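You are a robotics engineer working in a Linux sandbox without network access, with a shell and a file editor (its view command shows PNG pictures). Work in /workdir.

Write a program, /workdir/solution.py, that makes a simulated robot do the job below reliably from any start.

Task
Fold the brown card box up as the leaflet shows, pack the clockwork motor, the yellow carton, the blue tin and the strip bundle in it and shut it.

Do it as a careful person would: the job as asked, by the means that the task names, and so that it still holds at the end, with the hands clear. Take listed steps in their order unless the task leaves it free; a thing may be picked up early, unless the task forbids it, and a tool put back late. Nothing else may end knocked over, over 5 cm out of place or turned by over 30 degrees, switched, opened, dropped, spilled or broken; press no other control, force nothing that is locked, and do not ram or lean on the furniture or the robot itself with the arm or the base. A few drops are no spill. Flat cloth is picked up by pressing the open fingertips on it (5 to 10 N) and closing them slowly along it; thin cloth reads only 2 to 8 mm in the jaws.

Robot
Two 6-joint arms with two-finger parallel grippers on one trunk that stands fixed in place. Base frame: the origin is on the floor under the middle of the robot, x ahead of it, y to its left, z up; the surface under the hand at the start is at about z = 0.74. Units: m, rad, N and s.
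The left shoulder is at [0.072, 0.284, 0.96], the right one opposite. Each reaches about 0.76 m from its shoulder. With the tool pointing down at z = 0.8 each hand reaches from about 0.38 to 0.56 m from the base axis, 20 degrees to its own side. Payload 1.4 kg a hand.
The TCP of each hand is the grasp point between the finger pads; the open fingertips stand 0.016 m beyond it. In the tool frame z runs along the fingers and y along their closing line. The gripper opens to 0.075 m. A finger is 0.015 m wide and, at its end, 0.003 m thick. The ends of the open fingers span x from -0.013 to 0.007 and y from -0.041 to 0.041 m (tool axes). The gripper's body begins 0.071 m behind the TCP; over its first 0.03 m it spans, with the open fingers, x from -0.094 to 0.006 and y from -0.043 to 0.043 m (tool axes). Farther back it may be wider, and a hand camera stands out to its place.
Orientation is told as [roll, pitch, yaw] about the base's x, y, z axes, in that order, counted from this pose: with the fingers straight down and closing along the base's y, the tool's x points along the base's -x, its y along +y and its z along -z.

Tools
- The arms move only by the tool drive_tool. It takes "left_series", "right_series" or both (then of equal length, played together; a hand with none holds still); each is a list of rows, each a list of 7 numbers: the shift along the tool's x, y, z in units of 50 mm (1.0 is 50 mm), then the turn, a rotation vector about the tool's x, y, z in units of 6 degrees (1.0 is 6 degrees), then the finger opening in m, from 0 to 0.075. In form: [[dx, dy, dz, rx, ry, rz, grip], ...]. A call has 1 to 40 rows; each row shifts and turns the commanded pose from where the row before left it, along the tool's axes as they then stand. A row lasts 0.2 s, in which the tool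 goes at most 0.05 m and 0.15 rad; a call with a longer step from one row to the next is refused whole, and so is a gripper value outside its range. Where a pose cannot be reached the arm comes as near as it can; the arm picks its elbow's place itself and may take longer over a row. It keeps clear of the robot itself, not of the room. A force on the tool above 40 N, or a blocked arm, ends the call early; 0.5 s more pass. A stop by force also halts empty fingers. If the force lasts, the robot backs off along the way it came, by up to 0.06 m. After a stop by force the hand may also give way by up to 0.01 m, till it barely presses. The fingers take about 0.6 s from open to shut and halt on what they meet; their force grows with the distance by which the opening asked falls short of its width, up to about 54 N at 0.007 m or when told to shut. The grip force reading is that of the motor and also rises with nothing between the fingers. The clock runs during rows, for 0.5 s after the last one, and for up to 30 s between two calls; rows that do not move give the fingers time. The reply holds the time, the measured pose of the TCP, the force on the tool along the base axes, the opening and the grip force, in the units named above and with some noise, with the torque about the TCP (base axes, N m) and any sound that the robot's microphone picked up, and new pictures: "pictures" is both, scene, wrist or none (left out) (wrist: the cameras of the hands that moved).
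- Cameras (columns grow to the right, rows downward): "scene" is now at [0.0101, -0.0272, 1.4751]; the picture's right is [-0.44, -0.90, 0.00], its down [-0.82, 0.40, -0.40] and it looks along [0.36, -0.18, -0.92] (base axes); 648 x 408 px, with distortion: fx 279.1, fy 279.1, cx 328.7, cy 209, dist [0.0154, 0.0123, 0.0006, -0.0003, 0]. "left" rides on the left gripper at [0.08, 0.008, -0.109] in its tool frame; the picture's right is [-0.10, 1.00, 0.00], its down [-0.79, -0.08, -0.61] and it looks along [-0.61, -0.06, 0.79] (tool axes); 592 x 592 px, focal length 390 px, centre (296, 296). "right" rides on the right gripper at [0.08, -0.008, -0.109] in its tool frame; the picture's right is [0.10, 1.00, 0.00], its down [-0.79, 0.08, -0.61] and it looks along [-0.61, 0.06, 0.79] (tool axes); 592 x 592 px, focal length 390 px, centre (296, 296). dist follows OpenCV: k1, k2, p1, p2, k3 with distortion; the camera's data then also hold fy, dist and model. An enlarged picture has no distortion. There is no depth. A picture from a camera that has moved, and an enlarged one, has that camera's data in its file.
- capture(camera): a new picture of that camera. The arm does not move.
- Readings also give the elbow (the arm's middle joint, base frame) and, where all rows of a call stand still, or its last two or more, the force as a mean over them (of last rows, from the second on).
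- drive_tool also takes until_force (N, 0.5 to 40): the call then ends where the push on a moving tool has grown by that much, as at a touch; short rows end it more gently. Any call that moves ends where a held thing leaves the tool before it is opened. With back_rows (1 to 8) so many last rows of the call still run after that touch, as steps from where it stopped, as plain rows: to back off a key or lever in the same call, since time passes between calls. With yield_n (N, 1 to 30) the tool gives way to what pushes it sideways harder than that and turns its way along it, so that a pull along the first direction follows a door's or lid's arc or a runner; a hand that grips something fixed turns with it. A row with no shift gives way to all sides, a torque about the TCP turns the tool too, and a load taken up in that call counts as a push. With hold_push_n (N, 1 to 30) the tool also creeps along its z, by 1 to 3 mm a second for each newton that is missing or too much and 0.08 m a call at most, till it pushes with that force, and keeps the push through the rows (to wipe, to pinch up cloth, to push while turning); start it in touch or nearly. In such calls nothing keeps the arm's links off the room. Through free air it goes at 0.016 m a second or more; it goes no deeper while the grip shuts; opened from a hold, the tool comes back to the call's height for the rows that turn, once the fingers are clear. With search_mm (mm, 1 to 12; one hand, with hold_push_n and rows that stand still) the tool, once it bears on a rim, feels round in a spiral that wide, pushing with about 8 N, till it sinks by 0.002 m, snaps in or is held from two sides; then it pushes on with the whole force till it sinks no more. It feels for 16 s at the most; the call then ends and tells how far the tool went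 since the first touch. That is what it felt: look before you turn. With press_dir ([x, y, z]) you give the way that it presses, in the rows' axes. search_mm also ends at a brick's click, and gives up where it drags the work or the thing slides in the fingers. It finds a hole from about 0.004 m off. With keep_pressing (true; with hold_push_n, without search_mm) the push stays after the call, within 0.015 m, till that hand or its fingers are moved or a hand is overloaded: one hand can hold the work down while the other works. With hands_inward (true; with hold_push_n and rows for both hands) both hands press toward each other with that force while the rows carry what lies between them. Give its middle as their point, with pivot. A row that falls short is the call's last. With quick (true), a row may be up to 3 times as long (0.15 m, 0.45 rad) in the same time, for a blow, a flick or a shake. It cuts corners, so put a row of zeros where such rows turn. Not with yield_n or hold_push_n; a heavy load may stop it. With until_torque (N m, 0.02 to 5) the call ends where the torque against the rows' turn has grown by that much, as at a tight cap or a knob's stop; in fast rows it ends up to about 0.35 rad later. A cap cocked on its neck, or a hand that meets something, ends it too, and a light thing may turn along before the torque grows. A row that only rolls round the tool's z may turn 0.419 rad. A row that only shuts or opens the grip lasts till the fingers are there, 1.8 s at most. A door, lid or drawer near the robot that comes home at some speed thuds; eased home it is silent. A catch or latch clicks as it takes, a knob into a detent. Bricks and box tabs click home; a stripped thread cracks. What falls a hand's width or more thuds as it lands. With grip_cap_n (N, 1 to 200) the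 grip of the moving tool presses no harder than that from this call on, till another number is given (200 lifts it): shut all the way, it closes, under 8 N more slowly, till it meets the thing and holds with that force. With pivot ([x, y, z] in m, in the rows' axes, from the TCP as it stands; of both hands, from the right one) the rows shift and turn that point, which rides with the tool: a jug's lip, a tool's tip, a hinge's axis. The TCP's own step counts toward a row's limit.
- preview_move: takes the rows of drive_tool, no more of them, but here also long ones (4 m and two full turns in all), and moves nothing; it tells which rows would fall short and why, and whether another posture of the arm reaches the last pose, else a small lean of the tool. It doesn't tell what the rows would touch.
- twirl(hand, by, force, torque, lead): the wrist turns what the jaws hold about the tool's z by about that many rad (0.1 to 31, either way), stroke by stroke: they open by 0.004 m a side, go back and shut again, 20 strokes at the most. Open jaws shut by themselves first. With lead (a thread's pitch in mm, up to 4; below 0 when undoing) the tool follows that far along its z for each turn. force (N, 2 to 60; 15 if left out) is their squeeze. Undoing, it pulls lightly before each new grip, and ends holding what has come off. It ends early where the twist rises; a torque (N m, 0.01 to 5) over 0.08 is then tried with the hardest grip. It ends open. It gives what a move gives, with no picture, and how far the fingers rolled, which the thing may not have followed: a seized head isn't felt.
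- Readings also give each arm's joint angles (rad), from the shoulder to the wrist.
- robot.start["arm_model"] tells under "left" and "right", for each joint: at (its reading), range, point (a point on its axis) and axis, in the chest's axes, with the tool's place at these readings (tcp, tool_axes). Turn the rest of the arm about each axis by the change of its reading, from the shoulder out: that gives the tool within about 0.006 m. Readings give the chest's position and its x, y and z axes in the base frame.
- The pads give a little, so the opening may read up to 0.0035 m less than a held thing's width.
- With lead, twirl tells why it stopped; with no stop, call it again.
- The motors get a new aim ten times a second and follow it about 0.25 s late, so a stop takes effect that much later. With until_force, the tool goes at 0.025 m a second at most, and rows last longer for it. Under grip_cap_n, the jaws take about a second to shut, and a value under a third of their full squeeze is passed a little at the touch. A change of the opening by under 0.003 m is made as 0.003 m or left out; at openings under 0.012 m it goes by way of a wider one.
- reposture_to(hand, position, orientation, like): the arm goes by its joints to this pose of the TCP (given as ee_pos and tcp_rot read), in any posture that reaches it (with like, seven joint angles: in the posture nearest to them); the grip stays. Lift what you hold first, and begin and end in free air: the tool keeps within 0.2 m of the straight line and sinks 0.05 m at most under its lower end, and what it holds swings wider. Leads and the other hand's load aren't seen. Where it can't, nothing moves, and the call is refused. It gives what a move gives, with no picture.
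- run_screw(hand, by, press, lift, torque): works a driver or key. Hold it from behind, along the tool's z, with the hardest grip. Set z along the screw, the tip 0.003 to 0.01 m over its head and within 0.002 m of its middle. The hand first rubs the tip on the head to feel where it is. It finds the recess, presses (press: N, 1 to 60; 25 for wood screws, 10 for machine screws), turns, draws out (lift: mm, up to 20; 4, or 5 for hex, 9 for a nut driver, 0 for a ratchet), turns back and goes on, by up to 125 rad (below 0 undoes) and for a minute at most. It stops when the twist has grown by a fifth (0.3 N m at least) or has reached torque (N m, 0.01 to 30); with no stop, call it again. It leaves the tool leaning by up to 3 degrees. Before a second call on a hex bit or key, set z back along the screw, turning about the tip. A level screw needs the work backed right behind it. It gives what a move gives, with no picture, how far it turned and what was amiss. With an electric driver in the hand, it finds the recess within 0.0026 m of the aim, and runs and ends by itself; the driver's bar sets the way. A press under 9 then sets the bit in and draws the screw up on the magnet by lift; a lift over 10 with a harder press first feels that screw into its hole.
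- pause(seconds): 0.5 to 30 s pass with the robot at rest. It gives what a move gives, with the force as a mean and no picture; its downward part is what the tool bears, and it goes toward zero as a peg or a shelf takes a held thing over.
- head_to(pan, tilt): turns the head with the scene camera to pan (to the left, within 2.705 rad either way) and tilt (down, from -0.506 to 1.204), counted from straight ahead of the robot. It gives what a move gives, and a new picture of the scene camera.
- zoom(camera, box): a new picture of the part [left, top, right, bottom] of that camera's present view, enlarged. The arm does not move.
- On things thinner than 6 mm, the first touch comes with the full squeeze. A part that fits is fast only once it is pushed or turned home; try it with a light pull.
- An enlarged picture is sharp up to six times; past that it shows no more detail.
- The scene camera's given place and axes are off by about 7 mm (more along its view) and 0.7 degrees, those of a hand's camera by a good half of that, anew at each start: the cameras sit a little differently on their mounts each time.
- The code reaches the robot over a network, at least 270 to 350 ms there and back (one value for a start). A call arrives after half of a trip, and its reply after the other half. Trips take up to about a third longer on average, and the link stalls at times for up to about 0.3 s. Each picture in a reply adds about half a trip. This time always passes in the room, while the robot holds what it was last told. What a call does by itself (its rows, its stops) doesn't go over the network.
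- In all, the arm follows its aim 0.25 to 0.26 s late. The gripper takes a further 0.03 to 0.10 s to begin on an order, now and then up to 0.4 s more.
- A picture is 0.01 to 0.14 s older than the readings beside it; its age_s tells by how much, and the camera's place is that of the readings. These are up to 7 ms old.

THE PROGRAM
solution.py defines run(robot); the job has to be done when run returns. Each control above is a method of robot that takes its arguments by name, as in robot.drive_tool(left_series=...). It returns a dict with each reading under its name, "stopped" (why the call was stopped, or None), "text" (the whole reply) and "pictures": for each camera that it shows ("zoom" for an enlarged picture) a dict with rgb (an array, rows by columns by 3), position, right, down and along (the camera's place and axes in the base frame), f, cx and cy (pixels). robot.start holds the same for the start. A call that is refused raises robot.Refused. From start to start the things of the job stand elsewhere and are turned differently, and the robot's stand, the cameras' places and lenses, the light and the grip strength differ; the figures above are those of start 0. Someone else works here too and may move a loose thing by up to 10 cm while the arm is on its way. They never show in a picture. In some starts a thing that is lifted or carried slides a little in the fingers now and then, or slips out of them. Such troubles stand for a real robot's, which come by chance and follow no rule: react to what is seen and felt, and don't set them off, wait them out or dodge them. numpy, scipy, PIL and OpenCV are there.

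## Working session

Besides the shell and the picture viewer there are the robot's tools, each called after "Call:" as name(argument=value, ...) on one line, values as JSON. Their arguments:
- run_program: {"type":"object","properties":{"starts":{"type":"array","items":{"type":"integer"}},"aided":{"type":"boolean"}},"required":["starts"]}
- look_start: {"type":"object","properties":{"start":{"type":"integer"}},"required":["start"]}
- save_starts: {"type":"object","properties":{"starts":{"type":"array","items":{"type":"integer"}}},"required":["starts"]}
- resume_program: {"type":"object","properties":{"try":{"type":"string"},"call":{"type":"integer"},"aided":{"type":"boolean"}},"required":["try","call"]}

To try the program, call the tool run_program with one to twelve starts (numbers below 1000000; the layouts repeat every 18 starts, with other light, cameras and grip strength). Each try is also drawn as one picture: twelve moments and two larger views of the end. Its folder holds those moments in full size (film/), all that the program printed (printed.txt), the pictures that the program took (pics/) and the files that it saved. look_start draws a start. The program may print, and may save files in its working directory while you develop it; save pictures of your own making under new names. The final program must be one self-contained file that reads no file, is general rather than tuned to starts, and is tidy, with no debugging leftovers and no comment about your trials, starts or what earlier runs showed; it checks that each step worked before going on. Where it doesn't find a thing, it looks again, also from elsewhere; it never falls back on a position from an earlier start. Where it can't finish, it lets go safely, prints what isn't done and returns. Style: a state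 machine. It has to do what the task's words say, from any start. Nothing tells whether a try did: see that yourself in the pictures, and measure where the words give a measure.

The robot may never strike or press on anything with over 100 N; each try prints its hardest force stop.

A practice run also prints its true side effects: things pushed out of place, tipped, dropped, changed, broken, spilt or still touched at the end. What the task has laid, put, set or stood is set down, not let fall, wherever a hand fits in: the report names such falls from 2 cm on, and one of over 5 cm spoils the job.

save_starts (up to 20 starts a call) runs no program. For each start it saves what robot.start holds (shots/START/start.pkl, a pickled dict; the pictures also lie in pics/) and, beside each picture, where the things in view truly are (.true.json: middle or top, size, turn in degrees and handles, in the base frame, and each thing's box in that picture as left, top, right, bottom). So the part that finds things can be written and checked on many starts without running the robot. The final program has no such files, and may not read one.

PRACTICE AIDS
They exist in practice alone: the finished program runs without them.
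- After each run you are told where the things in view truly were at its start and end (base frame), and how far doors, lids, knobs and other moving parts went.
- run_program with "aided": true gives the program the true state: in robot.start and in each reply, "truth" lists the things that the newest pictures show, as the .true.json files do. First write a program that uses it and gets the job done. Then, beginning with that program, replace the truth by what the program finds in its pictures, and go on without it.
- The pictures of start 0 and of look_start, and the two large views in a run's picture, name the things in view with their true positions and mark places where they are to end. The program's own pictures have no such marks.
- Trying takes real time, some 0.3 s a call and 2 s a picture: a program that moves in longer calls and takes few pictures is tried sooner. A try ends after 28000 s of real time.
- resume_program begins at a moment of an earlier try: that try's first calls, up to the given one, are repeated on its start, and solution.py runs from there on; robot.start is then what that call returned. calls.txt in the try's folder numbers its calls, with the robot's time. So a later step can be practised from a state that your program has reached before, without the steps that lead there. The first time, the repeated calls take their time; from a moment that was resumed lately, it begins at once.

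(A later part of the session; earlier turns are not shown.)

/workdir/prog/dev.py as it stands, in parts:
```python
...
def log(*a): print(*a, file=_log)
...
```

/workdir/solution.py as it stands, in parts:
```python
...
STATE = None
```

```bash
cd /workdir && sed -n 400,720p prog/7_steps.py; cat prog/8_run.py
```

```text
        start = ((out - 25, up + 40, 25), (out - 15, up - 14, 25)) if rolled < 55 else [(max(out, -60) if rolled > 150 else out, z, 10)
                                                                                          for z in (max(up, 60) + 50, max(up, 60) + 10)]
        return [Stroke(*[at(pitch, *k, 0.06) for k in start]), *[Stroke(at(pitch, *k), pace=0.012, rest=1) for most, *k in path if rolled < most]]

    def pinch(pitch, push):
        steps = ((-62, 5, 0, 0.028, (0, 0, -push)), (-66, 4, 0, 0.021, (0, 0, -0.7 * push)), (-70, 4, 0, 0.015, (0, 0, -2)), (-76, 4, 0, 0.0))
        return [Stroke(at(pitch, *k), pace=0.012, rest=3) for k in steps]

    folded = {crease: 90 for crease in ('front', 'top', 'inner', 'near', 'far', 'near front ear', 'far front ear')}
    with base_held(rig, roll, ((15, 25, 35),), folded) as (pitch,):
        perform(rig, 'left', roll(pitch))
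        for push in (10, 16, 22):
            play(rig, 'left', pinch(pitch, push))
            if arm.opening < 0.0115:
                break
        else:
            raise Failed('the inner wall does not go flat')
        play(rig, 'left', [Stroke(at(pitch, -63, 26, 0, 0.03), at(pitch, -63, 100, 0, 0.03), pace=0.02)])


def press_tabs(rig):
    """Presses on the top of the inner wall till its tabs are heard to click into their slots."""
    def press(pitch, yaw, y, z, force=0):
        return finger(rig.box, 'left', (0, y, z), 0, pitch, yaw, force=(0, 0, -force))

    way = choose(lambda *way: room(rig, 'left', [press(*way, -72, 110), press(*way, -72, 58, 30)]), (0, 10, 20), (90, 70, 110))
    press = partial(press, *way)
    perform(rig, 'left', [Stroke(press(-72, 110), press(-72, 72))])
    late, heard = lag(rig, 'left'), rig.clicks
    for y in (-72, -77, -67):
        rig.move({'left': [press(y, *k).but(shift=late) for k in ((70,), (58, 4), (58, 12), (58, 30))]}, pace=0.012, rest=4)
        rig.move({'left': [press(y, 60), press(y, 80)]})
        if rig.clicks > heard:
            break
    park(rig, 'left')
    if rig.clicks == 0:
        raise Failed('the tabs do not go into their slots', 'fold the inner wall')


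def fold_back_ear(rig, side):
    """One open finger keeps the back wall flat while the other nudges the ear over it; then the ear is pushed round."""
    s, ear = 1 if side == 'near' else -1, side + ' back ear'
    start = rig.box.angles[ear]

    def strokes(slant, *turns):
        def nudge(x, y, z=CARD, push=0.0, press=0.0):
            return finger(rig.box, 'right', (s * x, y, z), slant, -11 * s, 90, 0.045, (-s * push, 0, -press), -s * X)

        over = [Stroke(nudge(82, 122, 90), nudge(82, 122, 12)),
                Stroke(*[nudge(x, 122, push=push, press=3.5) for x, push in ((82, 0), (60, 2.5), (40, 3.5))], pace=0.012),
                Stroke(nudge(8, 110, 8, 2), pace=0.012, rest=4), Stroke(nudge(45, 124, 12), nudge(45, 124, 85))]
        return over * int(start < 25) + ear_strokes(rig.box, 'right', ear, (s * 106, 125), max(5, start - 15), *turns)

    work_on_tray(rig, strokes, ((36, 28, 44), (36, 28, 44), (10, 20, 0), (90, 120, 60, 30, 0)), {ear: 92})


def on_flap(box, slant, back, lid, flap, grip=0.0, depth=18, push=0.0):
    c, s = cos_sin(back + lid)
    return clamp(box.folded({'back': back, 'lid': lid, 'flap': flap}), 'flap', (0, 336 - depth), 1, slant, grip, (0, push * c, push * s))


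def raise_back_wall(rig):
    """Drags the lid's end up till the creases give, scoops it, and creases the back wall and the lid by it."""
    def strokes(pitch):
        def at(y, z, lean):
            return lengthwise(rig.box, 'right', y, z, lean, pitch, 0.05)

        def rim(y, z, force=FREE):
            return lengthwise(rig.box, 'right', y, z, 8, pitch - 15, 0.04, force)

        def drag(angle, push, bears=True):
            c, s = cos_sin(angle)
            return rim(81.5 + 252 * c, 252 * s, push * np.array([0, -c, -s]) + bears * min(1.5, 0.1 * angle + 0.3) * np.array([0, -s, c]))

        chain = partial(on_flap, rig.box, -pitch, depth=28)
        return [Stroke(rim(346, 90), rim(346, 10)), Stroke(rim(346, 0), lands=True),
                Stroke(rim(346, -2), rim(330, -2.5), rim(334, -2.5, (0, -4, -1)), pace=0.006),
                Stroke(*[drag(angle, min(7, 5 + angle / 10)) for angle in (4, 9, 15, 22, 30, 38)], pace=0.012, rest=4),
                Stroke(drag(25, 3, False), drag(15, 1, False), rim(355, 60), at(355, 20, 45), at(350, 1, 45), pace=0.025),
                Stroke(at(332, 1, 45), at(320, 8, 48), at(308, 25, 50), at(290, 70, 52), chain(25, 12, 0, 0.05), chain(25, 12, 0),
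                       pace=0.015, rest=2, grips=True),
                Stroke(chain(40, 8, 0, push=2), chain(55, 4, 0, push=3), chain(70, 0, 0, push=3), chain(88, -4, -12, push=2), pace=0.02, rest=15),
                Stroke(chain(65, 20, 0), chain(45, 45, 0), chain(25, 65, 0), pace=0.02, rest=15),
                Stroke(chain(32, 45, 0), chain(32, 32, 0, 0.05), chain(32, 32, 0, 0.05, depth=-25), pace=0.025)]

    work_on_tray(rig, strokes, ((15, 25, 35),), {'back': 28, 'lid': 27})


# ---------------------------------------------------------------- folding the lid


def wing_strokes(box, side, slant, twist, end_slope):
    """Grips a wing from the lid's end and rolls the hand about its crease."""
    s, wing, slope = 1 if side == 'near' else -1, side + ' wing', box.angles['back'] + box.angles['lid']
    start = box.angles[wing] * (box.angles[wing] > 25)

    def grasp(angle, depth=19, grip=0.0, rise=None):
        rise = (end_slope - slope) * (angle - start) / (150 - start) if rise is None else rise
        return clamp(box.folded({wing: angle, 'back': box.angles['back'] + rise}), wing, (s * 114, 272 - depth), -s, -s * slant, grip)

    first = max(start, twist)
    return [Stroke(*[grasp(start, depth, 0.06).but(R=grasp(first).R) for depth in (-35, 19)], pace=0.02),
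            Stroke(grasp(first), rest=2, grips=True), Stroke(*map(grasp, np.linspace(first, 150, 7)[1:]), pace=0.02, rest=20),
            Stroke(grasp(120), grasp(95), grasp(92, 19, 0.04, 0), grasp(92, -30, 0.04, 0), pace=0.02)]


def flap_strokes(box, slant):
    """Folds the flap only so far that it springs back short of square: its push on the front wall keeps the lid shut."""
    chain, now = partial(on_flap, box, slant), [box.angles[crease] for crease in ('back', 'lid', 'flap')]
    return [Stroke(chain(*now, 0.06, -30), chain(*now, 0.06), pace=0.02), Stroke(chain(*now), rest=2, grips=True),
            Stroke(*[chain(*k) for k in ((20, 20, 30), (14, 12, 65), (8, 5, 100), (2, 0, 135)) if k[2] > now[2]], pace=0.02, rest=18),
            Stroke(chain(4, 4, 100), chain(8, 8, 80), chain(8, 8, 78, 0.05), chain(8, 8, 78, 0.05, -40), pace=0.02)]


def lid_push(box, pitch, yaw, back, lid, along, lean, force=0.0):
    return against(box.folded({'back': back, 'lid': lid}), 'lid', (0, 136.7 + along), attitude(box, 'right', lean, pitch, yaw), force)


def lid_strokes(box, pitch, yaw):
    """Gets under the lid and pushes it over till its flap hangs above the front wall."""
    under = [finger(box, 'right', (0, y, z), 50, pitch, yaw) for y, z in ((335, 120), (320, 8), (275, 8))]
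    rise = ((20, 10, 115, 50), (40, 10, 110, 50), (62, 10, 90, 50), (80, 10, 70, 45, 1), (90, 12, 60, 40, 1.5), (90, 30, 70, 38, 1.5))
    return [Stroke(*under[:2]), Stroke(under[2], *[lid_push(box, pitch, yaw, *k) for k in rise], pace=0.02),
            *[Stroke(lid_push(box, pitch, yaw, *k), pace=0.015, rest=1) for k in ((90, 48, 85, 32, 2.5), (90, 62, 95, 25, 3))]]


def turn_tray(rig):
    """Takes the tray by its front wall to where the right hand reaches both wings, the flap and the back of the lid."""
    things = thing_points(rig.things)
    tree = cKDTree(things)

    def space(*pose):
        box = Box(*pose, rig.box.angles | {'back': 28, 'lid': 27})
        card = np.vstack([card_points(box), card_points(box.folded({'back': 2, 'lid': 0, 'near wing': 85, 'far wing': 85}))])
        work = wing_strokes(box, 'near', 8, 30, 55) + wing_strokes(box, 'far', 8, 0, 55) + flap_strokes(box, -15) + lid_strokes(box, 12, 0)
        return min(leaflet_distance(rig, card).min(), tree.query(card)[0].min(), box.origin[0] - rig.edge - 0.06,
                   room(rig, 'left', [on_front_wall(box, 25), finger(box, 'left', (0, -100, 3), 45, 12, 0)], avoid=things),
                   room(rig, 'right', key_goals(work)[::2], avoid=things - 0.01 * Z))

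    target = np.array(choose(space, (0.43, 0.41, 0.45, 0.39, 0.37), (0.035, 0.0, 0.07, -0.035, -0.07, 0.1, -0.1), (160, 170, 150, 180)))
    for _ in range(3):
        start = rig.box
        if (np.abs(start.pose - target) < (0.01, 0.015, 4)).all():
            return
        way = [Box(*(start.pose + t * (target - start.pose)), start.angles) for t in np.linspace(0, 1, 5)]
        pitch, = choose(lambda pitch: room(rig, 'left', [on_front_wall(box, pitch) for box in way[::2]]), (15, 25, 5, 35))
        grasp_front_wall(rig, pitch)
        rig.move({'left': [on_front_wall(box, pitch) for box in way]}, pace=0.02, spin=0.05, rest=1)
        rig.box = way[-1]
        release_front_wall(rig)
        look(rig)


def fold_wing(rig, side):
    def strokes(*way):
        return wing_strokes(rig.box, side, *way)

    work_on_tray(rig, strokes, ((8, 20, 35), (0, 15, 30), (55, 70, 40)), {side + ' wing': 85})


def fold_flap(rig):
    work_on_tray(rig, lambda slant: flap_strokes(rig.box, slant), ((-15, -25, -5, -35),), {'back': 25, 'lid': 10, 'flap': 76})


def shut_lid(rig):
    """The right hand pushes the lid over; the left one backs the tray up, then tucks the flap in behind the front wall."""
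    box = rig.box

    def left(pitch, y, z, force=FREE, lean=45):
        return finger(box, 'left', (0, y, z), lean, pitch, 0, force=force)

    way, stance = arrange(rig, 'right', partial(lid_strokes, box), ((12, 22, 2, 32, -8), (0, 25, 50)),
                          lambda pitch: left(pitch, -95, 0, (0, 0, -12)), ((12, 22, 2, 32),), NOTHING)
    left, push = partial(left, *stance), partial(lid_push, box, *way, 90)
    perform(rig, 'left', [Stroke(left(-102, 90), left(-102, 12))])
    check_unmoved(rig)
    late = lag(rig, 'left')
    rig.move({'left': [left(-86, 6).but(shift=late), left(-86, 0, (0, 0, -12)).but(shift=late)]}, pace=0.015)
    perform(rig, 'right', lid_strokes(box, *way))
    rig.move({'left': [left(-88, 4), left(-105, 30), left(-105, 68), left(-108, 104), left(-90, 103)]}, pace=0.02)
    late = lag(rig, 'left')
    for deeper in (0, 5, 10):
        def tuck(y, z):
            return left(y + deeper, z, (0, 1.5, 0)).but(shift=late)

        rig.move({'left': [tuck(-76, 95), tuck(-63, 88)], 'right': [push(62, 95, 25, 3)]}, pace=0.01, rest=1)
        for lid, y, z in ((71, -64, 76), (79, -70, 68)):
            rig.move({'left': [tuck(y, z)], 'right': [push(lid, 95, 22, 3.5)]}, pace=0.01, rest=1)
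        if rig.arms['right'].p[2] < rig.arms['right'].goal.p[2] + 0.001:
            break
    else:
        raise Failed('the flap does not go in')
    rig.move({'left': [left(-90, 80), left(-170, 130, lean=20)], 'right': [push(81, 95, 22, 3.5), push(90, 95, 22, 6)]}, pace=0.015, rest=20)
    rig.box = box.folded({'back': 90, 'lid': 90, 'flap': 88})
    lift_off(rig, 'right')
    park(rig, 'left')
    rig.robot.pause(seconds=4)


# ---------------------------------------------------------------- packing

SQUEEZE = {'clockwork motor': 20, 'yellow carton': 9, 'blue tin': 14, 'strip bundle': 12}
CORNERS = ((-1, 1), (-1, -1), (1, 1), (1, -1))


def in_tray(rig, thing):
    return bool((np.abs(rig.box.local(thing.origin)[:2]) < (85, 75)).all())


def head_sighting(rig, name):
    found = spot_thing(rig.wide_view(), name, partial(on_table, rig))
    view = found and rig.close_view([found[0] + (x, y, 0) for x in (-0.08, 0.08) for y in (-0.08, 0.08)])
    return found and measure_thing(view, name, partial(on_table, rig))


def find_thing(rig, name):
    """Looks for a thing with the head camera, then again with each arm elsewhere, then with the hands' cameras."""
    found = head_sighting(rig, name)
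    for hand in HANDS:
        if not found:
            travel(rig, hand, Goal((0.33, 0.06 * SIDE[hand], 1.03), attitude(AHEAD, hand, 0, 15, 0), OPEN))
            found = head_sighting(rig, name)
            park(rig, hand)
    for hand in HANDS:
        for x, y in ((0.3, 0.45), (0.3, 0.2), (0.45, 0.1), (0.6, 0.2), (0.55, 0.5)):
            goal = not found and looking_at(rig, hand, np.array([x, SIDE[hand] * y, TABLE]), 20, 10, 0, 0.38, 42)
            if goal:
                travel(rig, hand, goal)
                found = measure_thing(rig.arms[hand].true_view(rig.hand_view(hand)), name, partial(on_table, rig))
        park(rig, hand)
    if not found:
        raise Failed(f'the {name} is not to be seen')
    rig.things[name] = found[0]
    return found[0]


def grasp_of(name, thing, spin, pitch, lean, floor=0.0):
    """A goal for the jaws round a thing, opened 5 mm a side."""
    length, width, height = SIZES[name]
    R = thing.R @ turn(Z, spin) @ turn(Y, pitch) @ turn(X, lean) @ DOWN
    tip = 4 + 7 * abs(cos_sin(pitch)[1])
    p = thing.at(0, 0, floor + height / 2) + R[:, 2] * (height / 2 - tip) / 1000 / -R[2, 2] + 0.003 * R[:, 0]
    return Goal(p, R, min(((length if spin % 180 == 90 else width) + 10) / 1000, OPEN))


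def places_in_tray(rig, name):
    """Poses for a thing in the free corners of the tray, clear of where the wings and the flap come down."""
    taken = {tuple(np.sign(rig.box.local(thing.origin)[:2] - (0, 4))) for other, thing in rig.things.items() if other != name and in_tray(rig, thing)}
    for corner in [corner for corner in CORNERS if corner not in taken]:
        for yaw in range(0, 360, 15):
            half = np.abs(corners_of(name) @ turn(Z, yaw).T).max(0)[:2]
            if (half < (42, 37)).all():
                x, y = corner * np.minimum(half + 10, (78, 68) - half) + (0, 4)
                yield Box(*rig.box.at(x, y, 0)[:2], rig.box.pose[2] + yaw)


def plan_packing(rig, hand, name, thing):
    """A way to hold the thing and a place for it in the tray, such that the arm has room at both."""
    length, width, _ = SIZES[name]
    avoid = np.vstack([raised_card(rig.box), thing_points({other: pose for other, pose in rig.things.items() if other != name})])
    spins = range(0, 360, 30) if length == width else (0, 180, 90, 270)[:2 + 2 * (length < 66)]

    def space(goal, enough):
        return min(room(rig, hand, [goal, above(goal, 0.08)], avoid=avoid), enough) - enough

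    holds = [(spin, pitch, lean) for spin in spins for pitch in range(-48, 49, 8) for lean in (0, 8, -8)]
    merits = {hold: space(grasp_of(name, thing, *hold).but(grip=OPEN), 0.012) - 1e-4 * abs(hold[1]) - 4e-4 * abs(hold[2])
              - 0.006 * (length != width and hold[0] % 180 == 90) for hold in holds}
    places, best = list(places_in_tray(rig, name)), (-np.inf,)
    for hold in sorted(holds, key=merits.get, reverse=True)[:14]:
        if merits[hold] > best[0] + 0.001:
            merit, place = max(((space(grasp_of(name, place, *hold, CARD), 0.01), place) for place in places), key=lambda pair: pair[0])
            best = max(best, (merits[hold] + merit, hold, place), key=lambda plan: plan[0])
    return best[1:]


def set_down(rig, hand, goal):
    """Lowers what the hand holds till it stands, and only then opens."""
    shut = goal.but(grip=0.0)
    travel(rig, hand, above(shut, 0.085), load=0.035)
    rig.move({hand: [above(shut, 0.012)]}, pace=0.02, carrying=True)
    rig.move({hand: [shut.but(shift=-0.002 * Z, force=-Z)]}, pace=0.008, rest=1, carrying=True)
    if rig.arms[hand].p[2] > goal.p[2] + 0.03:
        rig.move({hand: [above(shut, 0.085)]}, carrying=True)
        raise Failed('the thing has met something on its way down')
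    rig.move({hand: [goal]}, rest=3, grip_cap_n=200)
    rig.move({hand: [above(goal, 0.09)]}, pace=0.025)


def pack(rig, name):
    thing, arm = rig.things[name], rig.arms['left' if rig.things[name].origin[1] > -0.03 else 'right']
    hand = arm.hand
    for _ in range(4):
        hold, place = plan_packing(rig, hand, name, thing)
        travel(rig, hand, above(grasp_of(name, thing, *hold), 0.07, grip=OPEN), rest=1)
        found = measure_thing(arm.true_view(rig.hand_view(hand)), name, lambda spot: np.linalg.norm(spot - thing.origin) < 0.15)
        if found is None:
            raise Failed(f'the {name} is no longer there')
        turned = ((found[0].pose[2] - thing.pose[2] + 90) % 180 - 90) * (SIZES[name][0] != SIZES[name][1])
        settled = np.linalg.norm(found[0].origin - thing.origin) < 0.015 and abs(turned) < 12
        rig.things[name] = thing = Box(*found[0].pose[:2], thing.pose[2] + turned)
        if settled:
            break
    take = grasp_of(name, thing, *hold)
    rig.move({hand: [above(take, 0.035, grip=OPEN), take.but(grip=OPEN)]}, pace=0.015, rest=1)
    if arm.p[2] > take.p[2] + 0.011:
        raise Failed(f'a finger has landed on the {name}')
    rig.move({hand: [take.but(grip=0.0)]}, rest=6, grip_cap_n=SQUEEZE[name])
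    try:
        rig.move({hand: [above(take, 0.07, grip=0.0)]}, pace=0.02, carrying=True)
        if arm.opening < 0.005:
            raise Failed(f'the jaws did not get the {name}')
        set_down(rig, hand, grasp_of(name, place, *hold, CARD))
    except Failed:
        rig.move({hand: [arm.goal.but(grip=0.0)]}, rest=3)
        if arm.opening > 0.005:
            set_down(rig, hand, take)
        raise
    park(rig, hand)


# ---------------------------------------------------------------- the state machine

State = namedtuple('State', 'reached act then')
MOST_TRIES = 5
SIDE_RANGE, EAR_RANGE, LID_RANGES = (60, 98), (-30, 120), {'back': (0, 92), 'lid': (-6, 92)}


def folded_to(crease, least, *groups):
    """A check that a crease stands at this angle or more. It asks a little less after each completed try."""
    return lambda rig, tries: look(rig, *groups)[crease] >= least - 4 * max(tries - 1, 0)


def done_once(rig, tries):
    if rig.box is not None:
        look(rig)
    return tries > 0


def inner_wall_is_down(rig, tries):
    angles = look(rig, {'front': (0, 92), 'top': (0, 95)}, {'inner': (-5, 105)})
    return tries > 0 and angles['front'] > 80 and angles['top'] + angles['inner'] > 150


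def is_packed(name, rig, tries):
    look(rig, LID_RANGES)
    return in_tray(rig, find_thing(rig, name))


def is_shut(rig, tries):
    angles = look(rig, LID_RANGES)
    return angles['back'] > 82 and angles['back'] + angles['lid'] > 174


def make_states():
    sides = ({'near': (0, 98)}, {'far': (0, 98)})
    steps = [('survey', done_once, survey),
             ('raise the near side', folded_to('near', 45, *sides), raise_near_side)]
    steps += [(f'crease the {side} side', folded_to(side, 79, *sides), partial(crease_side, side=side)) for side in ('far', 'near')]
    for side in ('near', 'far'):
        ear = side + ' front ear'
        steps += [('fold the ' + ear, folded_to(ear, 72, {side: SIDE_RANGE, ear: EAR_RANGE}), partial(fold_front_ear, side=side))]
    steps += [(f'right the {side} side', done_once, partial(right_side, side=side)) for side in ('far', 'near')]
    steps += [('raise the front wall', folded_to('front', 30, {'front': (0, 92), 'top': (0, 60)}), raise_front_wall),
              ('fold the inner wall', inner_wall_is_down, fold_inner_wall), ('press the tabs home', done_once, press_tabs)]
    for side in ('near', 'far'):
        ear = side + ' back ear'
        steps += [('fold the ' + ear, folded_to(ear, 74, {ear: EAR_RANGE}), partial(fold_back_ear, side=side))]
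    steps += [('raise the back wall', folded_to('lid', 14, LID_RANGES), raise_back_wall),
              ('turn the tray', done_once, turn_tray)]
    for side in ('near', 'far'):
        wing = side + ' wing'
        steps += [('fold the ' + wing, folded_to(wing, 70, LID_RANGES, {wing: (-10, 110)}), partial(fold_wing, side=side))]
    steps += [('fold the flap', folded_to('flap', 55, LID_RANGES, {'flap': (-20, 110)}), fold_flap)]
    steps += [('pack the ' + name, partial(is_packed, name), partial(pack, name=name)) for name in SIZES]
    steps += [('shut the lid', is_shut, shut_lid)]
    following = [step[0] for step in steps[1:]] + [None]
    return {name: State(reached, act, then) for (name, reached, act), then in zip(steps, following)}


STATES = make_states()


def work(rig, name):
    """Each state looks whether its aim is reached: if so the next one follows, if not it acts and looks again."""
    begun, completed = Counter(), Counter()
    while name is not None:
        state = STATES[name]
        try:
            if state.reached(rig, completed[name]):
                name = state.then
            elif begun[name] >= MOST_TRIES:
                break
            else:
                state.act(rig)
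                begun[name] += 1
                completed[name] += 1
        except (Failed, rig.robot.Refused) as trouble:
            print(f'{name}: {trouble}')
            let_go(rig)
            begun[name] += 1
            if begun[name] > MOST_TRIES:
                break
            if getattr(trouble, 'redo', None):
                name = trouble.redo
                completed[name] = 0
    if name is None:
        print('The box is folded, packed and shut.')
    else:
        names = list(STATES)
        print('Not done: ' + ', '.join(names[names.index(name):]) + '.')


def run(robot):
    work(Rig(robot), 'survey')
```

```bash
cd /workdir && cat prog/dev.py dry.py; cat prog/4_fit.py; ls
```

```text
# ================================================================ dev hooks
import pickle, time, zlib, base64, sys, traceback, os
_log = open('log.txt', 'w', buffering=1)
np.set_printoptions(precision=1, suppress=True, linewidth=200)
def log(*a): print(*a, file=_log)
NAMES = {'left side': 'far', 'right side': 'near', 'left front ear': 'far front ear', 'right front ear': 'near front ear', 'front wall': 'front', 'wall top': 'top', 'inner wall': 'inner',
         'left back ear': 'far back ear', 'right back ear': 'near back ear', 'back wall': 'back', 'lid': 'lid', 'left lid wing': 'far wing', 'right lid wing': 'near wing', 'lid flap': 'flap'}
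SHORT = {'far': 'FS', 'near': 'NS', 'far front ear': 'FFE', 'near front ear': 'NFE', 'front': 'FW', 'top': 'WT', 'inner': 'IW', 'far back ear': 'FBE', 'near back ear': 'NBE', 'back': 'BW', 'lid': 'LID', 'far wing': 'FWG', 'near wing': 'NWG', 'flap': 'FL'}
f0 = lambda v: ' '.join('%.0f' % x for x in v)
class Counted:
    def __init__(s, robot, n=0): s._r, s.n, s.start, s.Refused = robot, n, robot.start, robot.Refused; s.truth = robot.start.get('truth', []); s.t = 0
    def __getattr__(s, name):
        def f(**k):
            s.n += 1; r = getattr(s._r, name)(**k)
            s.truth = r.get('truth', s.truth); s.t = r.get('t', s.t)
            return r
        return f
def truth(rig):
    T = {t['name']: t for t in rig.robot.truth}
    if 'brown card box' not in T: return None
    b = T['brown card box']; pose = np.array([*b['centre'][:2], b['yaw'] % 360])
    B = Box(*pose); g = getattr(rig, 'gauge', None)
    if g is not None:
        a, c = g; B = Box(*(c[:2] + turn(Z, c[2] - a[2])[:2, :2] @ (pose[:2] - a[:2])), pose[2] + c[2] - a[2])
    B.seen = {v: T['brown card box ' + k]['now'] for k, v in NAMES.items() if 'brown card box ' + k in T}; B.tilt = b['tilt']; B.raw = pose
    return B
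def tline(rig, only=None):
    T = truth(rig)
    if T is None or rig.box is None: return ''
    last = rig.__dict__.setdefault('last', {}); out = []
    for k in SHORT:
        if k in T.seen and (abs(T.seen[k] - last.get(k, 0)) > 1.5 if only is None else k in only): out.append('%s%.0f' % (SHORT[k], T.seen[k])); last[k] = T.seen[k]
    return '| %s %.0f%s %s' % (f0(rig.box.local(T.origin)[:2]), (T.pose[2] - rig.box.pose[2] + 180) % 360 - 180, '/%.0f' % T.tilt if T.tilt else '', ' '.join(out))
_move = Rig.move
def move(self, tracks, *a, **k):
    who = sys._getframe(1).f_code.co_name
    try: _move(self, tracks, *a, **k)
    finally:
        B = self.box or AHEAD; out = []
        for h in tracks:
            A = self.arms[h]
            out.append('%s[%s]e[%s]F[%s]%s' % (h[0], f0(B.local(A.p)), f0((A.p - A.goal.p) @ B.R * 1000), f0(A.force @ B.R), 'o%.1f' % (A.opening * 1000) if A.opening > 0.0005 else ''))
        for h in ():
            A = self.arms[h]
            if 0:
                J = jacobian(h, A.q); F = np.array(self.reply[h + '_ft_force']); M = np.array(self.reply[h + '_wrist_torque']) - np.cross(TIP * A.R[:, 2], F)
                qc = A.q - J.T @ np.r_[F, M] / STIFFNESS
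                out.append('d[%s]' % f0((fk(h, qc)[0] - A.command[0]) @ B.R * 1000))
        log('    ~' if who == 'travel' else '    .', self.robot.n, *out, tline(self))
        for A in self.arms.values():
            if np.linalg.norm(A.force + self.reply.get(A.hand + '_ft_force', -A.force)) > 14: log('  !ODD', A.hand, A.force, self.reply[A.hand + '_ft_force'])
        for line in self.reply['text'].split('\n'):
            if line.strip() and not line.startswith(('t:', 'left_', 'right_', 'chest', 'head pan', 'left joints allow', 'right joints allow', 'stops so far', 'truth')): log('  #', line[:170])
Rig.move = move
_settle = Rig.settle
def settle(self, hand):
    A = self.arms[hand]; e0 = A.p - A.goal.p; _settle(self, hand); e = (A.p - A.goal.p) * 1000
    log('  !sync' if np.abs(np.r_[e, e0 * 1000]).max() > 7 else '    s', hand[0], f0(e0 * 1000), '->', f0(e))
Rig.settle = settle
_drive = Rig.drive
def drive(self, rows, options):
    stop = _drive(self, rows, options)
    if stop and 'left the tool' in stop: log('    stop', list(rows), stop[:60])
    return stop
Rig.drive = drive
_choose = choose
_room = room; WHY = None
def room(rig, hand, goals, other=None, avoid=NOTHING, handled=NOTHING, load=0.0):
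    v = _room(rig, hand, goals, other, avoid, handled, load)
    if WHY is not None:
        arm = rig.arms[hand]
        for k, g in enumerate(goals):
            told, (lies, play) = arm.joints_for(g), ik(hand, g.p, g.R); lim = np.minimum(told - Q_LOW, Q_HIGH - told); T, L = capsules(hand, told, g.grip), capsules(hand, lies, g.grip)
            (b, r), (w, z) = beads(L[2:-4]), beads(L[2:], 9)
            d = {'J%d' % (lim.argmin() + 1): .15 * lim.min(), 'play': .15 * play, 'bend': .15 * (told[2] - FORE_BEND - .15), 'body': min(body_clearance(T), body_clearance(L)), 'low': (b[:, 2] - r).min() - TABLE - .005,
                 'wall': rig.wall + .02 - (b[:, 1] + r).max(), 'leaf': (leaflet_distance(rig, w) - z).min(), 'avoid': (cKDTree(avoid).query(w, distance_upper_bound=.09)[0] - z).min(), 'arm': 1 if other is None else clearance(np.vstack([T, L]), other) - .01}
            n = min(d, key=d.get); WHY.append((d[n], '%s%s@%d' % (hand[0], n, k)))
    return v
def choose(room_of, *ranges, **k):
    global WHY
    t = time.process_time(); r = _choose(room_of, *ranges, **k); WHY = []; m = room_of(*r); who = sys._getframe(1).f_code.co_name + (':' + min(WHY)[1] if WHY and m < 0.004 else ''); WHY = None
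    if m < 0.004 or who not in ('travel', 'looking_at'): log('  ' + ('!' if m < 0.002 else ' ') + 'choose', who, r, '%.0f' % (m * 1000), '%.1fs' % (time.process_time() - t))
    return r
_look = look
def look(rig, *groups):
    t = time.process_time(); a = _look(rig, *groups); names = [n for g in groups for n in g]
    log('  look', rig.robot.n, np.round(rig.box.pose * [1000, 1000, 1]), ' '.join('%s%.0f' % (SHORT[n], a[n]) for n in names), 'm%.0f' % (100 * MIS[0]), tline(rig, names))
    return a
MIS = [0]; _misfit = Sight.misfit
def misfit(self, box): MIS[0] = _misfit(self, box); return MIS[0]
Sight.misfit = misfit
_cu = check_unmoved
def check_unmoved(rig):
    try: _cu(rig)
    finally:
        if MIS[0] > 0.05: log('  !unmoved m%.0f' % (100 * MIS[0]))
_cal = calibrate
def calibrate(rig, box, shots):
    B = _cal(rig, box, shots); rig.gauge = None; T = truth(rig)
    if T: rig.gauge = (T.raw, B.pose)
    if len(shots) > 1: log('  cal', ''.join((s[0] or 'h')[0] for s in shots), T and (B.pose - T.raw) * [1000, 1000, 1], [(np.degrees(a.offset).round(1), (a.mount[:3] * 1000).round(1)) for a in rig.arms.values()])
    return B
_td = Rig.touch_down
def touch_down(self, hand, goal):
    _td(self, hand, goal); log('    bias', hand, round(self.arms[hand].bias[2] * 1000, 1))
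Rig.touch_down = touch_down
_pp = plan_packing
def plan_packing(rig, hand, name, thing):
    t = time.process_time(); hold, place = _pp(rig, hand, name, thing)
    av = np.vstack([raised_card(rig.box), thing_points({o: p for o, p in rig.things.items() if o != name})])
    m = [room(rig, hand, [g, above(g, .08)], avoid=av) * 1000 for g in (grasp_of(name, thing, *hold).but(grip=OPEN), grasp_of(name, place, *hold, CARD))]
    T = {t['name']: t for t in rig.robot.truth}.get(name)
    log('  ' + ('!' if min(m) < 2 else ' ') + 'pack', hand, np.round(thing.pose * [1000, 1000, 1]), T and (T['centre'], T['yaw']), hold, f0(rig.box.local(place.origin)[:2]), round(place.pose[2] - rig.box.pose[2]), 'room', f0(m), '%.1fs' % (time.process_time() - t))
    return hold, place
def plain(v):
    if isinstance(v, Box): return ('Box', v.pose, v.angles)
    if isinstance(v, dict): return {k: plain(x) for k, x in v.items()}
    return v
def unplain(v):
    if isinstance(v, tuple) and len(v) == 3 and isinstance(v[0], str) and v[0] == 'Box': return Box(*v[1], v[2])
    if isinstance(v, dict): return {k: unplain(x) for k, x in v.items()}
    return v
def save(rig, name):
    d = plain({k: v for k, v in rig.__dict__.items() if k not in ('robot', 'reply', 'arms', 'scene')})
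    arms = {h: dict(a.__dict__, goal=a.goal.__dict__) for h, a in rig.arms.items()}
    open('state_%02d.txt' % list(STATES).index(name), 'w').write(base64.b64encode(zlib.compress(pickle.dumps((rig.robot.n, name, d, dict(rig.scene.__dict__, rgb=None), arms)))).decode())
def load(robot, text):
    n, name, d, sc, arms = pickle.loads(zlib.decompress(base64.b64decode(text)))
    rig = object.__new__(Rig); rig.__dict__.update(unplain(d), robot=Counted(robot, n), reply=robot.start, arms={}, scene=object.__new__(View)); rig.scene.__dict__.update(sc)
    for h, a in arms.items():
        rig.arms[h] = object.__new__(Arm); rig.arms[h].__dict__.update(a, goal=Goal(**a['goal']))
    return rig, name
class Stop(Exception): pass
SEEN = set()
def hooked(i, name, st):
    def reached(rig, tries):
        if name not in SEEN:
            SEEN.add(name); save(rig, name); log('== %d %s call %d t%.0f' % (i, name, rig.robot.n, rig.robot.t))
            if i == 1: log('  room: edge %.3f wall %.2f leaflet' % (rig.edge, rig.wall), rig.leaflet.pose.round(3).tolist(), {k.split()[1]: np.round(v.pose * [1000, 1000, 1]).tolist() for k, v in rig.things.items()})
            if i >= UNTIL: raise Stop()
        return st.reached(rig, tries)
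    def act(rig):
        try: st.act(rig)
        except Exception as e: log('  !FAIL', name, str(e)[:200]); raise
    return State(reached, act, st.then)
STATES.update({n: hooked(i, n, s) for i, (n, s) in enumerate(STATES.items())})
def run(robot):
    try: work(*(load(robot, STATE) if STATE else (Rig(Counted(robot)), 'survey'))); log('== end')
    except Stop: pass
    except Exception: log('  !EXC', *[l for l in traceback.format_exc().split('\n') if l.strip(' ^~')][-7:])
"""kinematic dry run of the whole program on saved layouts: dry.py LAYOUT..."""
import os, sys, pickle, json, numpy as np
SRC = open('/workdir/solution.py').read()
def one(s):
    os.makedirs(f'/tmp/dry{s}', exist_ok=True); os.chdir(f'/tmp/dry{s}'); G = {}; exec(SRC, G); Box = G['Box']; log = G['log']
    st = pickle.load(open(f'/workdir/shots/{s}/start.pkl', 'rb')); T = {}
    for cam in ('left', 'right', 'scene'):
        d = json.load(open(f'/workdir/shots/{s}/pics/000_{cam}.true.json')); T |= {t['name']: t for t in (d if isinstance(d, list) else d.get('things', d.get('truth', [])))}
    class Robot:
        start = st; n = 0; t = 0; truth = []
        class Refused(Exception): pass
        def __getattr__(self, name):
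            def f(**k):
                self.n += 1; self.t += 0.9 + 0.2 * max([len(v) for kk, v in k.items() if 'series' in kk] or [0])
                r = {'stopped': None, 'text': '', 't': 0, 'pictures': {}}
                for h, a in rig.arms.items():
                    p, R = G['fk'](h, G['ik'](h, np.maximum(a.goal.p - 1e-4, [-9, -9, 0.741]) + a.bias, a.goal.R)[0] - a.offset + a.sag)[:2]
                    r[h + '_ee_pos'] = p - 0.016 * R[:, 2]; r[h + '_tcp_rot'] = G['Rot'].from_matrix(R @ G['DOWN']).as_euler('xyz'); r[h + '_opening'] = max(a.goal.grip, 0.008); r[h + '_joint angles'] = [0] * 7
                rig.clicks += 1
                return r
            return f
    rig = G['Rig'](Robot()); b = T['brown card box']
    rig.leaflet = G['find_leaflet'](rig.scene, rig.hidden(rig.scene))
    if s == 11: rig.leaflet = Box(0.66, -0.08, 0)
    rig.box = Box(*b['centre'][:2], b['yaw'] % 360)
    dflt = {'clockwork motor': (.6, -.5, 0), 'blue tin': (.55, .25, 0), 'strip bundle': (.4, -.45, 0)}
    rig.things = {n: Box(*T[n]['centre'][:2], T[n]['yaw']) if n in T else Box(*dflt[n]) for n in G['SIZES']}
    G['look'] = lambda rig, *g: rig.box.angles; G['log'] = log; G['check_unmoved'] = lambda rig: None
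    G['find_thing'] = lambda rig, n: rig.things[n]; G['Rig'].hand_view = lambda *a: None; G['Arm'].true_view = lambda *a: None
    G['measure_thing'] = lambda v, n, p: (rig.things[n], 1.0); G['save'] = lambda *a: None
    pp = G['plan_packing']; sd = G['set_down']; cur = []
    def plan(rig, hand, name, thing): r = pp(rig, hand, name, thing); cur[:] = name, r[1]; return r
    def set_down(*a): sd(*a); rig.things[cur[0]] = cur[1]
    G['plan_packing'] = plan; G['set_down'] = set_down
    P = G['Rig'].plan
    def checked(self, tracks, pace, spin):
        rows = P(self, tracks, pace, spin); worst = {}
        n = len(next(iter(rows.values())))
        for k in range(0, n, 2):
            at = {h: rows[h][k] if h in rows else self.arms[h].goal for h in G['HANDS']}; C = {}
            for h, g in at.items():
                q = self.arms[h].joints_for(g); C[h] = G['capsules'](h, q, g.grip)
                if h not in rows: continue
                lies = G['capsules'](h, G['ik'](h, g.p, g.R)[0], g.grip); m, r = G['beads'](lies[2:])
                lim = np.minimum(q - G['Q_LOW'], G['Q_HIGH'] - q)
                for key, v in (('J%d' % (lim.argmin() + 1), 0.15 * lim.min()), ('reach', 0.15 * G['ik'](h, g.p, g.R)[1] + 0.001), ('body', G['body_clearance'](C[h]) + 0.004), ('leaf', (G['leaflet_distance'](self, m) - r).min()), ('wall', self.wall + .02 - (m[:, 1] + r).max())):
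                    worst[h[0] + key] = min(worst.get(h[0] + key, 1), v)
            worst['gap'] = min(worst.get('gap', 1), G['clearance'](C['left'], C['right']) - 0.003)
        bad = {k: round(v * 1000) for k, v in worst.items() if v < 0}
        if bad: log('  !!', bad, 'call', self.robot.n + 1)
        return rows
    G['Rig'].plan = checked
    for h in G['HANDS']: G['park'](rig, h)
    try: G['work'](rig, 'raise the near side')
    except Exception:
        import traceback; log('  !EXC', traceback.format_exc()[-700:])
    out = []; state = ''; poses = {}
    for l in open('log.txt'):
        if l.startswith('=='): state = l.split()[1]
        elif '!' in l[:4]: out.append(state + ':' + ' '.join(l.split()).replace("'", '').replace('choose ', '')[:int(os.environ.get('W', 110))])
        elif 'turn_tray' in l and '.4' in l or 'turn_tray' in l and '.3' in l: poses['tray'] = l.split('turn_tray')[1].strip()
    return '%d t%.0f n%d %s\n   ' % (s, rig.robot.t, rig.robot.n, poses) + '\n   '.join(out)
if __name__ == '__main__':
    from multiprocessing import Pool
    with Pool(2) as p:
        for r in p.imap(one, [int(a) for a in sys.argv[1:]] or range(18)): print(r)
# ---------------------------------------------------------------- measuring the box

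SLABS = {name: np.array([(x, y, z) for x, y in panel[3] if y > -199 for z in (0, CARD)]) for name, panel in PANELS.items()}
FLUTES = {name: (np.c_[points, np.full(len(points), CARD / 2)][abs(normals[:, 0]) > 0.5], normals[abs(normals[:, 0]) > 0.5] @ np.eye(2, 3))
          for name, (points, normals) in EDGES.items()}


def shape_of(angles):
    """The panels' corners, and points and normals of the cut edges that show their flutes, in the box's axes (m)."""
    box = Box(0, 0, 0, angles)
    corners, points, normals = [], [], []
    for name in PANELS:
        R, shift = box.frame(name)
        corners.append(SLABS[name] @ R.T / 1000 + shift)
        points.append(FLUTES[name][0] @ R.T / 1000 + shift)
        normals.append(FLUTES[name][1] @ R.T)
    return np.vstack(corners), np.cumsum([len(c) for c in corners])[:-1], np.vstack(points), np.vstack(normals)


class Sight:
    """What one picture says about the box: where card is, where it is not, and where cut edges are."""

    def __init__(self, view, hidden, leaflet):
        self.view = view
        self.scale = view.focal[0] / np.linalg.norm(view.position - [0.4, 0, TABLE]) / 1000
        rgb = cv2.GaussianBlur(view.rgb, (0, 0), 0.7)
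        closed = cv2.morphologyEx(rgb, cv2.MORPH_CLOSE, np.ones((int(2.5 * self.scale) * 2 + 3,) * 2, np.uint8))
        near_card = is_card(closed)
        dark = (1 - rgb.sum(-1) / (closed.sum(-1) + 1)) * near_card
        table = is_table(rgb)
        self.fill = np.where(is_card(rgb) | (dark > 0.3) & ~table, 1.0, np.where(table, -1.0, np.where(hidden, 0.0, -0.4))).astype(np.float32)
        paper = silhouette(view, leaflet.on('base', [(z / 4, y, z) for y in (-195, 195) for z in (4, 330)]), 0, table.shape) > 0
        self.fill[paper] = np.minimum(self.fill[paper], 0)
        slots = ndimage.binary_dilation(near_card & (warmth(rgb) < -0.02) & (rgb.sum(-1) > 0.5 * closed.sum(-1)), iterations=2)
        self.cut = cv2.GaussianBlur((np.clip(dark - 0.1, 0, 0.4) * ~paper * ~slots).astype(np.float32), (0, 0), 1.6 * self.scale)

    def covered(self, shape, pose):
        pixels = self.view.project(shape[0] @ turn(Z, pose[2]).T + [*pose[:2], 0])
        mask = np.zeros(self.fill.shape, np.uint8)
        for corners in np.split(np.clip(np.round((pixels - 0.5) * 16), -1e5, 1e5).astype(np.int32), shape[1]):
            cv2.fillConvexPoly(mask, cv2.convexHull(corners), 1, shift=4)
        return mask

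    def score(self, shape, pose):
        """How well a box of this shape at this pose explains the picture, in square mm."""
        R = turn(Z, pose[2])
        points = shape[2] @ R.T + [*pose[:2], 0]
        towards = self.view.position - points
        facing = np.clip(3 * (towards * (shape[3] @ R.T)).sum(1) / np.linalg.norm(towards, axis=1), 0, 1)
        at = (self.view.project(points) - 0.5).astype(np.float32)[None]
        edges = cv2.remap(self.cut, at[..., 0], at[..., 1], cv2.INTER_LINEAR)[0] @ facing
        return float(np.vdot(self.fill, self.covered(shape, pose).astype(np.float32))) / self.scale ** 2 + 80 * edges

    def misfit(self, box):
        """The share of the box's outline that lies on table, or that has card just outside it."""
        mask = self.covered(shape_of(box.angles), box.pose)
        near, far = (np.ones((int(k * self.scale) * 2 + 1,) * 2, np.uint8) for k in (4, 10))
        inner, outer = cv2.erode(mask, near) > cv2.erode(mask, far), cv2.dilate(mask, far) > cv2.dilate(mask, near)
        return ((self.fill[inner] == -1).sum() + (self.fill[outer] == 1).sum()) / (np.abs(self.fill[inner]) == 1).sum().clip(1)

    def search(self, box, reach=0.12, spin=32):
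        """The best pose on a wide grid round the one given."""
        shape, steps = shape_of(box.angles), np.arange(-reach, reach + 0.001, 0.015)
        poses = [box.pose + (dx, dy, da) for dx in steps for dy in steps for da in range(-spin, spin + 1, 8)]
        return Box(*max(poses, key=lambda pose: self.score(shape, pose)), box.angles)

    def fit(self, box, groups):
        """Settles the box's pose and some of its angles. A group gives the ranges of creases that are tried together."""
        names = [name for group in groups for name in group]
        low, high = np.array([(-9, 9), (-9, 9), (-999, 999)] + [span for group in groups for span in group.values()]).T
        first = np.r_[box.pose, [box.angles[name] for name in names]]
        units = np.r_[0.001, 0.001, 0.3, np.ones(len(names))]
        known = {}

        def as_box(values):
            return Box(*values[:3], box.angles | dict(zip(names, values[3:])))

        def merit(values):
            key = tuple(values[3:])
            if key not in known:
                known[key] = shape_of(as_box(values).angles)
            return self.score(known[key], values[:3]) - 0.25 * np.abs((values - first) / units).sum()

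        def climb(values, axes, steps):
            best = merit(values)
            for step in steps:
                while True:
                    start = values
                    for way in np.diag(units * step)[axes]:
                        for other in np.clip([values + way, values - way], low, high):
                            if (score := merit(other)) > best:
                                best, values = score, other
                    if values is start:
                        break
                    while (score := merit(other := np.clip(2 * values - start, low, high))) > best:
                        best, start, values = score, values, other
            return values

        def scan(values, group):
            axes = [3 + names.index(name) for name in group]
            step = 2 * len(axes)
            spans = [np.arange(low[k] + (values[k] - low[k]) % step, high[k] + 0.1, step) for k in axes]
            grid = np.stack(np.meshgrid(*spans), -1).reshape(-1, len(axes))
            tries = np.tile(values, (len(grid) + 1, 1))
            tries[1:, axes] = grid
            return max(tries, key=merit)

        values = climb(first, slice(None), (4,))
        for steps in ((4, 2), (2, 1, 0.5)):
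            for group in groups:
                values = scan(values, group)
            values = climb(values, slice(None), steps)
        return as_box(values)


__pycache__
ck.py
dry.py
dry.sh
e2.py
ed.py
last.sh
lib.py
mk.sh
mk2.sh
mont.py
old
pics
prog
runs
shots
solution.py
src
st.sh
start0
sumlog.py
t1.py
t2.py
t3.py
```

```bash
cd /workdir && ls runs | tail -14; cat sumlog.py; cat > st.sh <<'E'
#!/bin/bash
# st.sh RUN_startS STATE [head]
R=$(ls -d /workdir/runs/$1 /workdir/runs/$1_* 2>/dev/null | head -1); awk -v s="$2" '/^== /{p=($2==s)} p' $R/log.txt | sed -E 's/ d\[[^]]*\]//; s/-0([] ])/0\1/g; s/^ +//' | cut -c1-170 | head -${3:-40}
E
python3 sumlog.py 068 | cut -c1-900
```

```text
062_start5
063_start5
064_start5
065_start5
066_start0
066_start1
066_start2
067_start2
068_start0
068_start1
068_start13
068_start16
068_start2
068_start8
#!/usr/bin/env python3
# sumlog.py [run numbers...]: anomalies only
import sys,glob,re
runs=sorted(glob.glob('/workdir/runs/*'))
sel=[r for r in runs if any(r.split('/')[-1].startswith('%03d'%int(a)) for a in sys.argv[1:])] if len(sys.argv)>1 else runs[-1:]
for r in sel:
    L=open(r+'/log.txt').read().split('\n'); print('#####',r.split('/')[-1])
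    blocks=[];
    for l in L:
        if l.startswith('=='): blocks.append([l])
        elif blocks: blocks[-1].append(l)
    for b in blocks:
        h=b[0].split(); out=[]
        if h[1]=='end': print('END'); continue
        for l in b[1:]:
            if l.startswith('  cal'): pass
            elif l.startswith('  room'): out.append(l.strip().split('{')[0])
            elif l.startswith('  look'):
                m=re.match(r'  look \d+ \[(.*?)\] (.*?) ?m(\d+) (.*)',l)
                est=dict(re.findall(r'([A-Z]+)(-?\d+)',m[2])); tr=dict(re.findall(r'([A-Z]+)(-?\d+)',m[4]))
                e=[int(float(v)) for v in re.findall(r'-?\d+',m[4].split('/')[0])[:3]] if m[4].strip() else [0]
                s=' '.join(k+v+('(%s)'%tr[k] if k in tr and abs(int(tr[k])-int(v))>8 else '') for k,v in est.items())
                if int(h[1])==1 and not est: s=re.sub(r'[. ]+',',',m[1].strip(' .'))
                if int(m[3])>3: s+=' m'+m[3]
                if max(map(abs,e))>3: s+=' off%s'%e
                if s and (not out or out[-1]!=s): out.append(s)
            elif l.startswith('  !'): out.append(l.strip()[:110])
            elif l.startswith('  #') and 'click' not in l: out.append(l.strip()[:100])
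            elif l.startswith('  #'): out.append('click%d'%l.count('click'))
        if int(h[1]) in range(99) and not out: continue
        print(h[1]+':',' > '.join(out),end=' || ')
    print()
##### 068_start0
1: room: edge 0.150 wall 0.42 leaflet [0.54, -0.325, -6.0]  > NS1 FS0 > 358,-38,190 > 375,-18,185 > !choose arrange:rbody@14 [28] -6 0.1s > # right hand out of reach, approached as far as the arm can: row 4 (row 4: the arm would meet the ro > !FAIL raise the near side a move was cut short: out of reach > NS5 FS4 > 383,-13,183 > !choose arrange:rbody@14 [28] -1 0.1s > NS74 FS18 || 2: NS68 FS16 > NS68 FS86 || 3: NS68 FS87 > NS98(85) FS88 || 4: NS84 NFE-12 > !FAIL fold the near front ear the hand was held up on its way > NS84 NFE2 > !FAIL fold the near front ear the hand was held up on its way > NS84 NFE2 > NS98 NFE86 || 5: FS88 FFE-13 > !choose arrange:lavoid@1 [38, 10, 10] -1 0.4s > FS79 FFE84 || 8: FW0 WT0 > FW46 WT21 || 9: FW38 WT33 IW1 > !ODD right [  0.5   0.7 -18.1] [-0.5, 0.0, 0.5] > !ODD right [  0.5   0.7 -18.1] [-0.4, 0.4, 0.3] > !ODD right [  0.5   0.7 -18.2] [-0.2, 0.2, -0.6] >

##### 068_start1
1: room: edge 0.288 wall 0.62 leaflet [0.73, 0.07, 13.5]  > NS8 FS0 > 426,-63,190 > 411,-85,184 > !choose arrange:rbody@14 [35] 2 0.1s > NS72 FS16 || 2: NS72 FS16 > NS72 FS88 || 3: NS72 FS88 > NS84 FS92 || 4: NS85 NFE-16 > NS80 NFE88 || 5: FS92 FFE-14 > FS82 FFE93 || 8: FW0 WT0 > FW38 WT34 || 9: FW39 WT33 IW0 > !ODD right [ -0.2   0.5 -17.9] [-0.1, -0.8, -0.2] > !ODD right [ -0.2   0.5 -17.9] [0.5, -0.3, 0.1] > !ODD right [ -0.2   0.5 -17.9] [-0.4, 0.0, 0.3] > !ODD right [ -0.2   0.5 -17.9] [0.6, 0.3, 0.1] > !ODD right [  2.    3.1 -15.3] [2.9, 1.0, 0.8] > !sync r 3 -9 -2 -> -1 0 0 > FW92 WT90(79) IW96 || 10: click2 || 11: NBE-14 > NBE94 || 12: FBE-14 > FBE96 ||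 13: BW0 LID-2 > BW18 LID32 || 15: BW18 LID30 NWG4 > BW18 LID32 NWG86 || 16: BW18 LID32 FWG-2 > BW18 LID32 FWG90 || 17: BW18 LID32 FL-1 > BW4 LID10 FL80 || 18: BW4 LID10 > BW8 LID8 || 19: BW7 LID9 || 20: BW6 LID10 || 21: BW6 LID10

##### 068_start13
1: room: edge 0.150 wall 0.53 leaflet [0.555, -0.03, 13.5]  > NS0 FS0 > 360,-23,185 > 370,-30,182 > !choose arrange:rbody@14 [35] -7 0.1s > !ODD left [ -2.2  -0.7 -18.4] [1.0, -0.7, 0.4] > # stopped in row 3 (right hand): the force on the tool passed its limit at 40 N (the readings are fr > !FAIL raise the near side a move was cut short: stopped in row 3 (right hand): the force on the tool passed it > !ODD left [  2.5  -3.9 -18.1] [2.9, -2.5, -0.5] > !sync l -5 9 -16 -> -1 0 -0 > NS6 FS0 > 370,-31,182 > !choose arrange:rbody@14 [35] -7 0.1s > !ODD left [ -2.1  -0.7 -18.5] [1.5, -1.2, 0.1] > # stopped in row 3 (right hand): the force on the tool passed its limit at 40 N (the readings are fr > !FAIL raise the near side a move was cut short: stopped in row 3 (right hand): the force on the tool passed it > !ODD left [  2.   -3.6 -17.5] [1.6, -1.1, -1.7] > !sync l -4 14 -16 -> -1 -0 -1 > NS6 

##### 068_start16
1: room: edge 0.150 wall 0.54 leaflet [0.53, -0.05, -4.5]  > NS2 FS0 > 357,26,186 > 363,28,184 > 367,29,183 > 369,29,183 > 369,29,182 > !choose arrange:rbody@14 [35] -7 0.1s > # right hand out of reach, approached as far as the arm can: row 3 (row 3: the arm would meet the ro > !FAIL raise the near side a move was cut short: out of reach > NS2 FS2 > 373,29,182 > !choose arrange:rbody@14 [35] -6 0.1s > NS74 FS18 || 2: NS68 FS14 > NS67 FS92 m6 || 3: NS67 FS92 m6 > NS85 FS90 m6 || 4: NS84 NFE-12 m6 > !choose arrange:lbody@1 [28, 0, 90] 1 0.4s > !FAIL fold the near front ear the hand was held up on its way > NS84 NFE1 m6 > !FAIL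 fold the near front ear the hand was held up on its way > NS84 NFE8 m6 > !FAIL fold the near front ear the hand was held up on its way > NS84 NFE16 m6 > NS80 NFE89 m6 || 5: FS90 FFE-30 > FS84 FFE88 || 8: FW0 WT0 > FW47 WT6 || 9: FW47 WT6 IW0 > FW92 WT94(70) IW94(109)

##### 068_start2
1: room: edge 0.273 wall 0.43 leaflet [0.725, -0.205, -6.0]  > NS4 FS0 > 401,-20,183 > 395,-12,181 > !choose arrange:rbody@14 [35] 1 0.1s > NS68 FS18 || 2: NS67 FS16 > NS67 FS87 || 3: NS67 FS87 > NS86 FS86 || 4: NS86 NFE-21 > NS78 NFE88 || 5: FS86 FFE-8 > FS78 FFE86 || 8: FW0 WT4 > FW44 WT24 || 9: FW44 WT25 IW-0 > !ODD right [  0.7   0.9 -19.9] [0.3, -0.2, 0.0] > !ODD right [  0.7   0.9 -19.9] [-0.8, -0.4, 0.7] > !ODD right [  0.7   0.9 -19.9] [0.2, 0.6, 1.0] > !ODD right [  0.7   0.9 -19.9] [-0.1, -1.0, 0.6] > !ODD right [  0.7   0.9 -19.9] [0.3, 0.5, 0.3] > !ODD right [  3.3   4.2 -16.9] [-1.2, 0.0, -0.8] > !sync r 10 -10 -19 -> 0 -0 -0 > FW90 WT94(70) IW12(109) > FW92 WT26(70) IW88(109) > FW91 WT38(70) IW77(109) > FW91 WT95(70) IW10(109) > FW90 WT62 IW50(109) || END

##### 068_start8
1: room: edge 0.150 wall 0.48 leaflet [0.54, -0.075, 1.5]  > NS4 FS0 > 368,-63,183 > 372,-69,181 > !choose arrange:rbody@14 [35] -6 0.1s > !FAIL raise the near side the jaws did not get the card > NS5 FS0 > !choose arrange:rbody@14 [28] -6 0.1s > NS67 FS21 || 2: NS67 FS22 > !choose arrange:lleaf@1 [-25, 20, 10, 105] -2 0.9s > NS67 FS88 || 3: NS67 FS88 > NS98 FS88 || 4: NS84 NFE-12 > !FAIL fold the near front ear the hand was held up on its way > NS84 NFE2 > !FAIL fold the near front ear the hand was held up on its way > NS84 NFE2 > !FAIL fold the near front ear the hand was held up on its way > NS84 NFE2 > !FAIL fold the near front ear the hand was held up on its way > NS84 NFE3 > !FAIL fold the near front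 ear the hand was held up on its way > NS84 NFE3 || END
```

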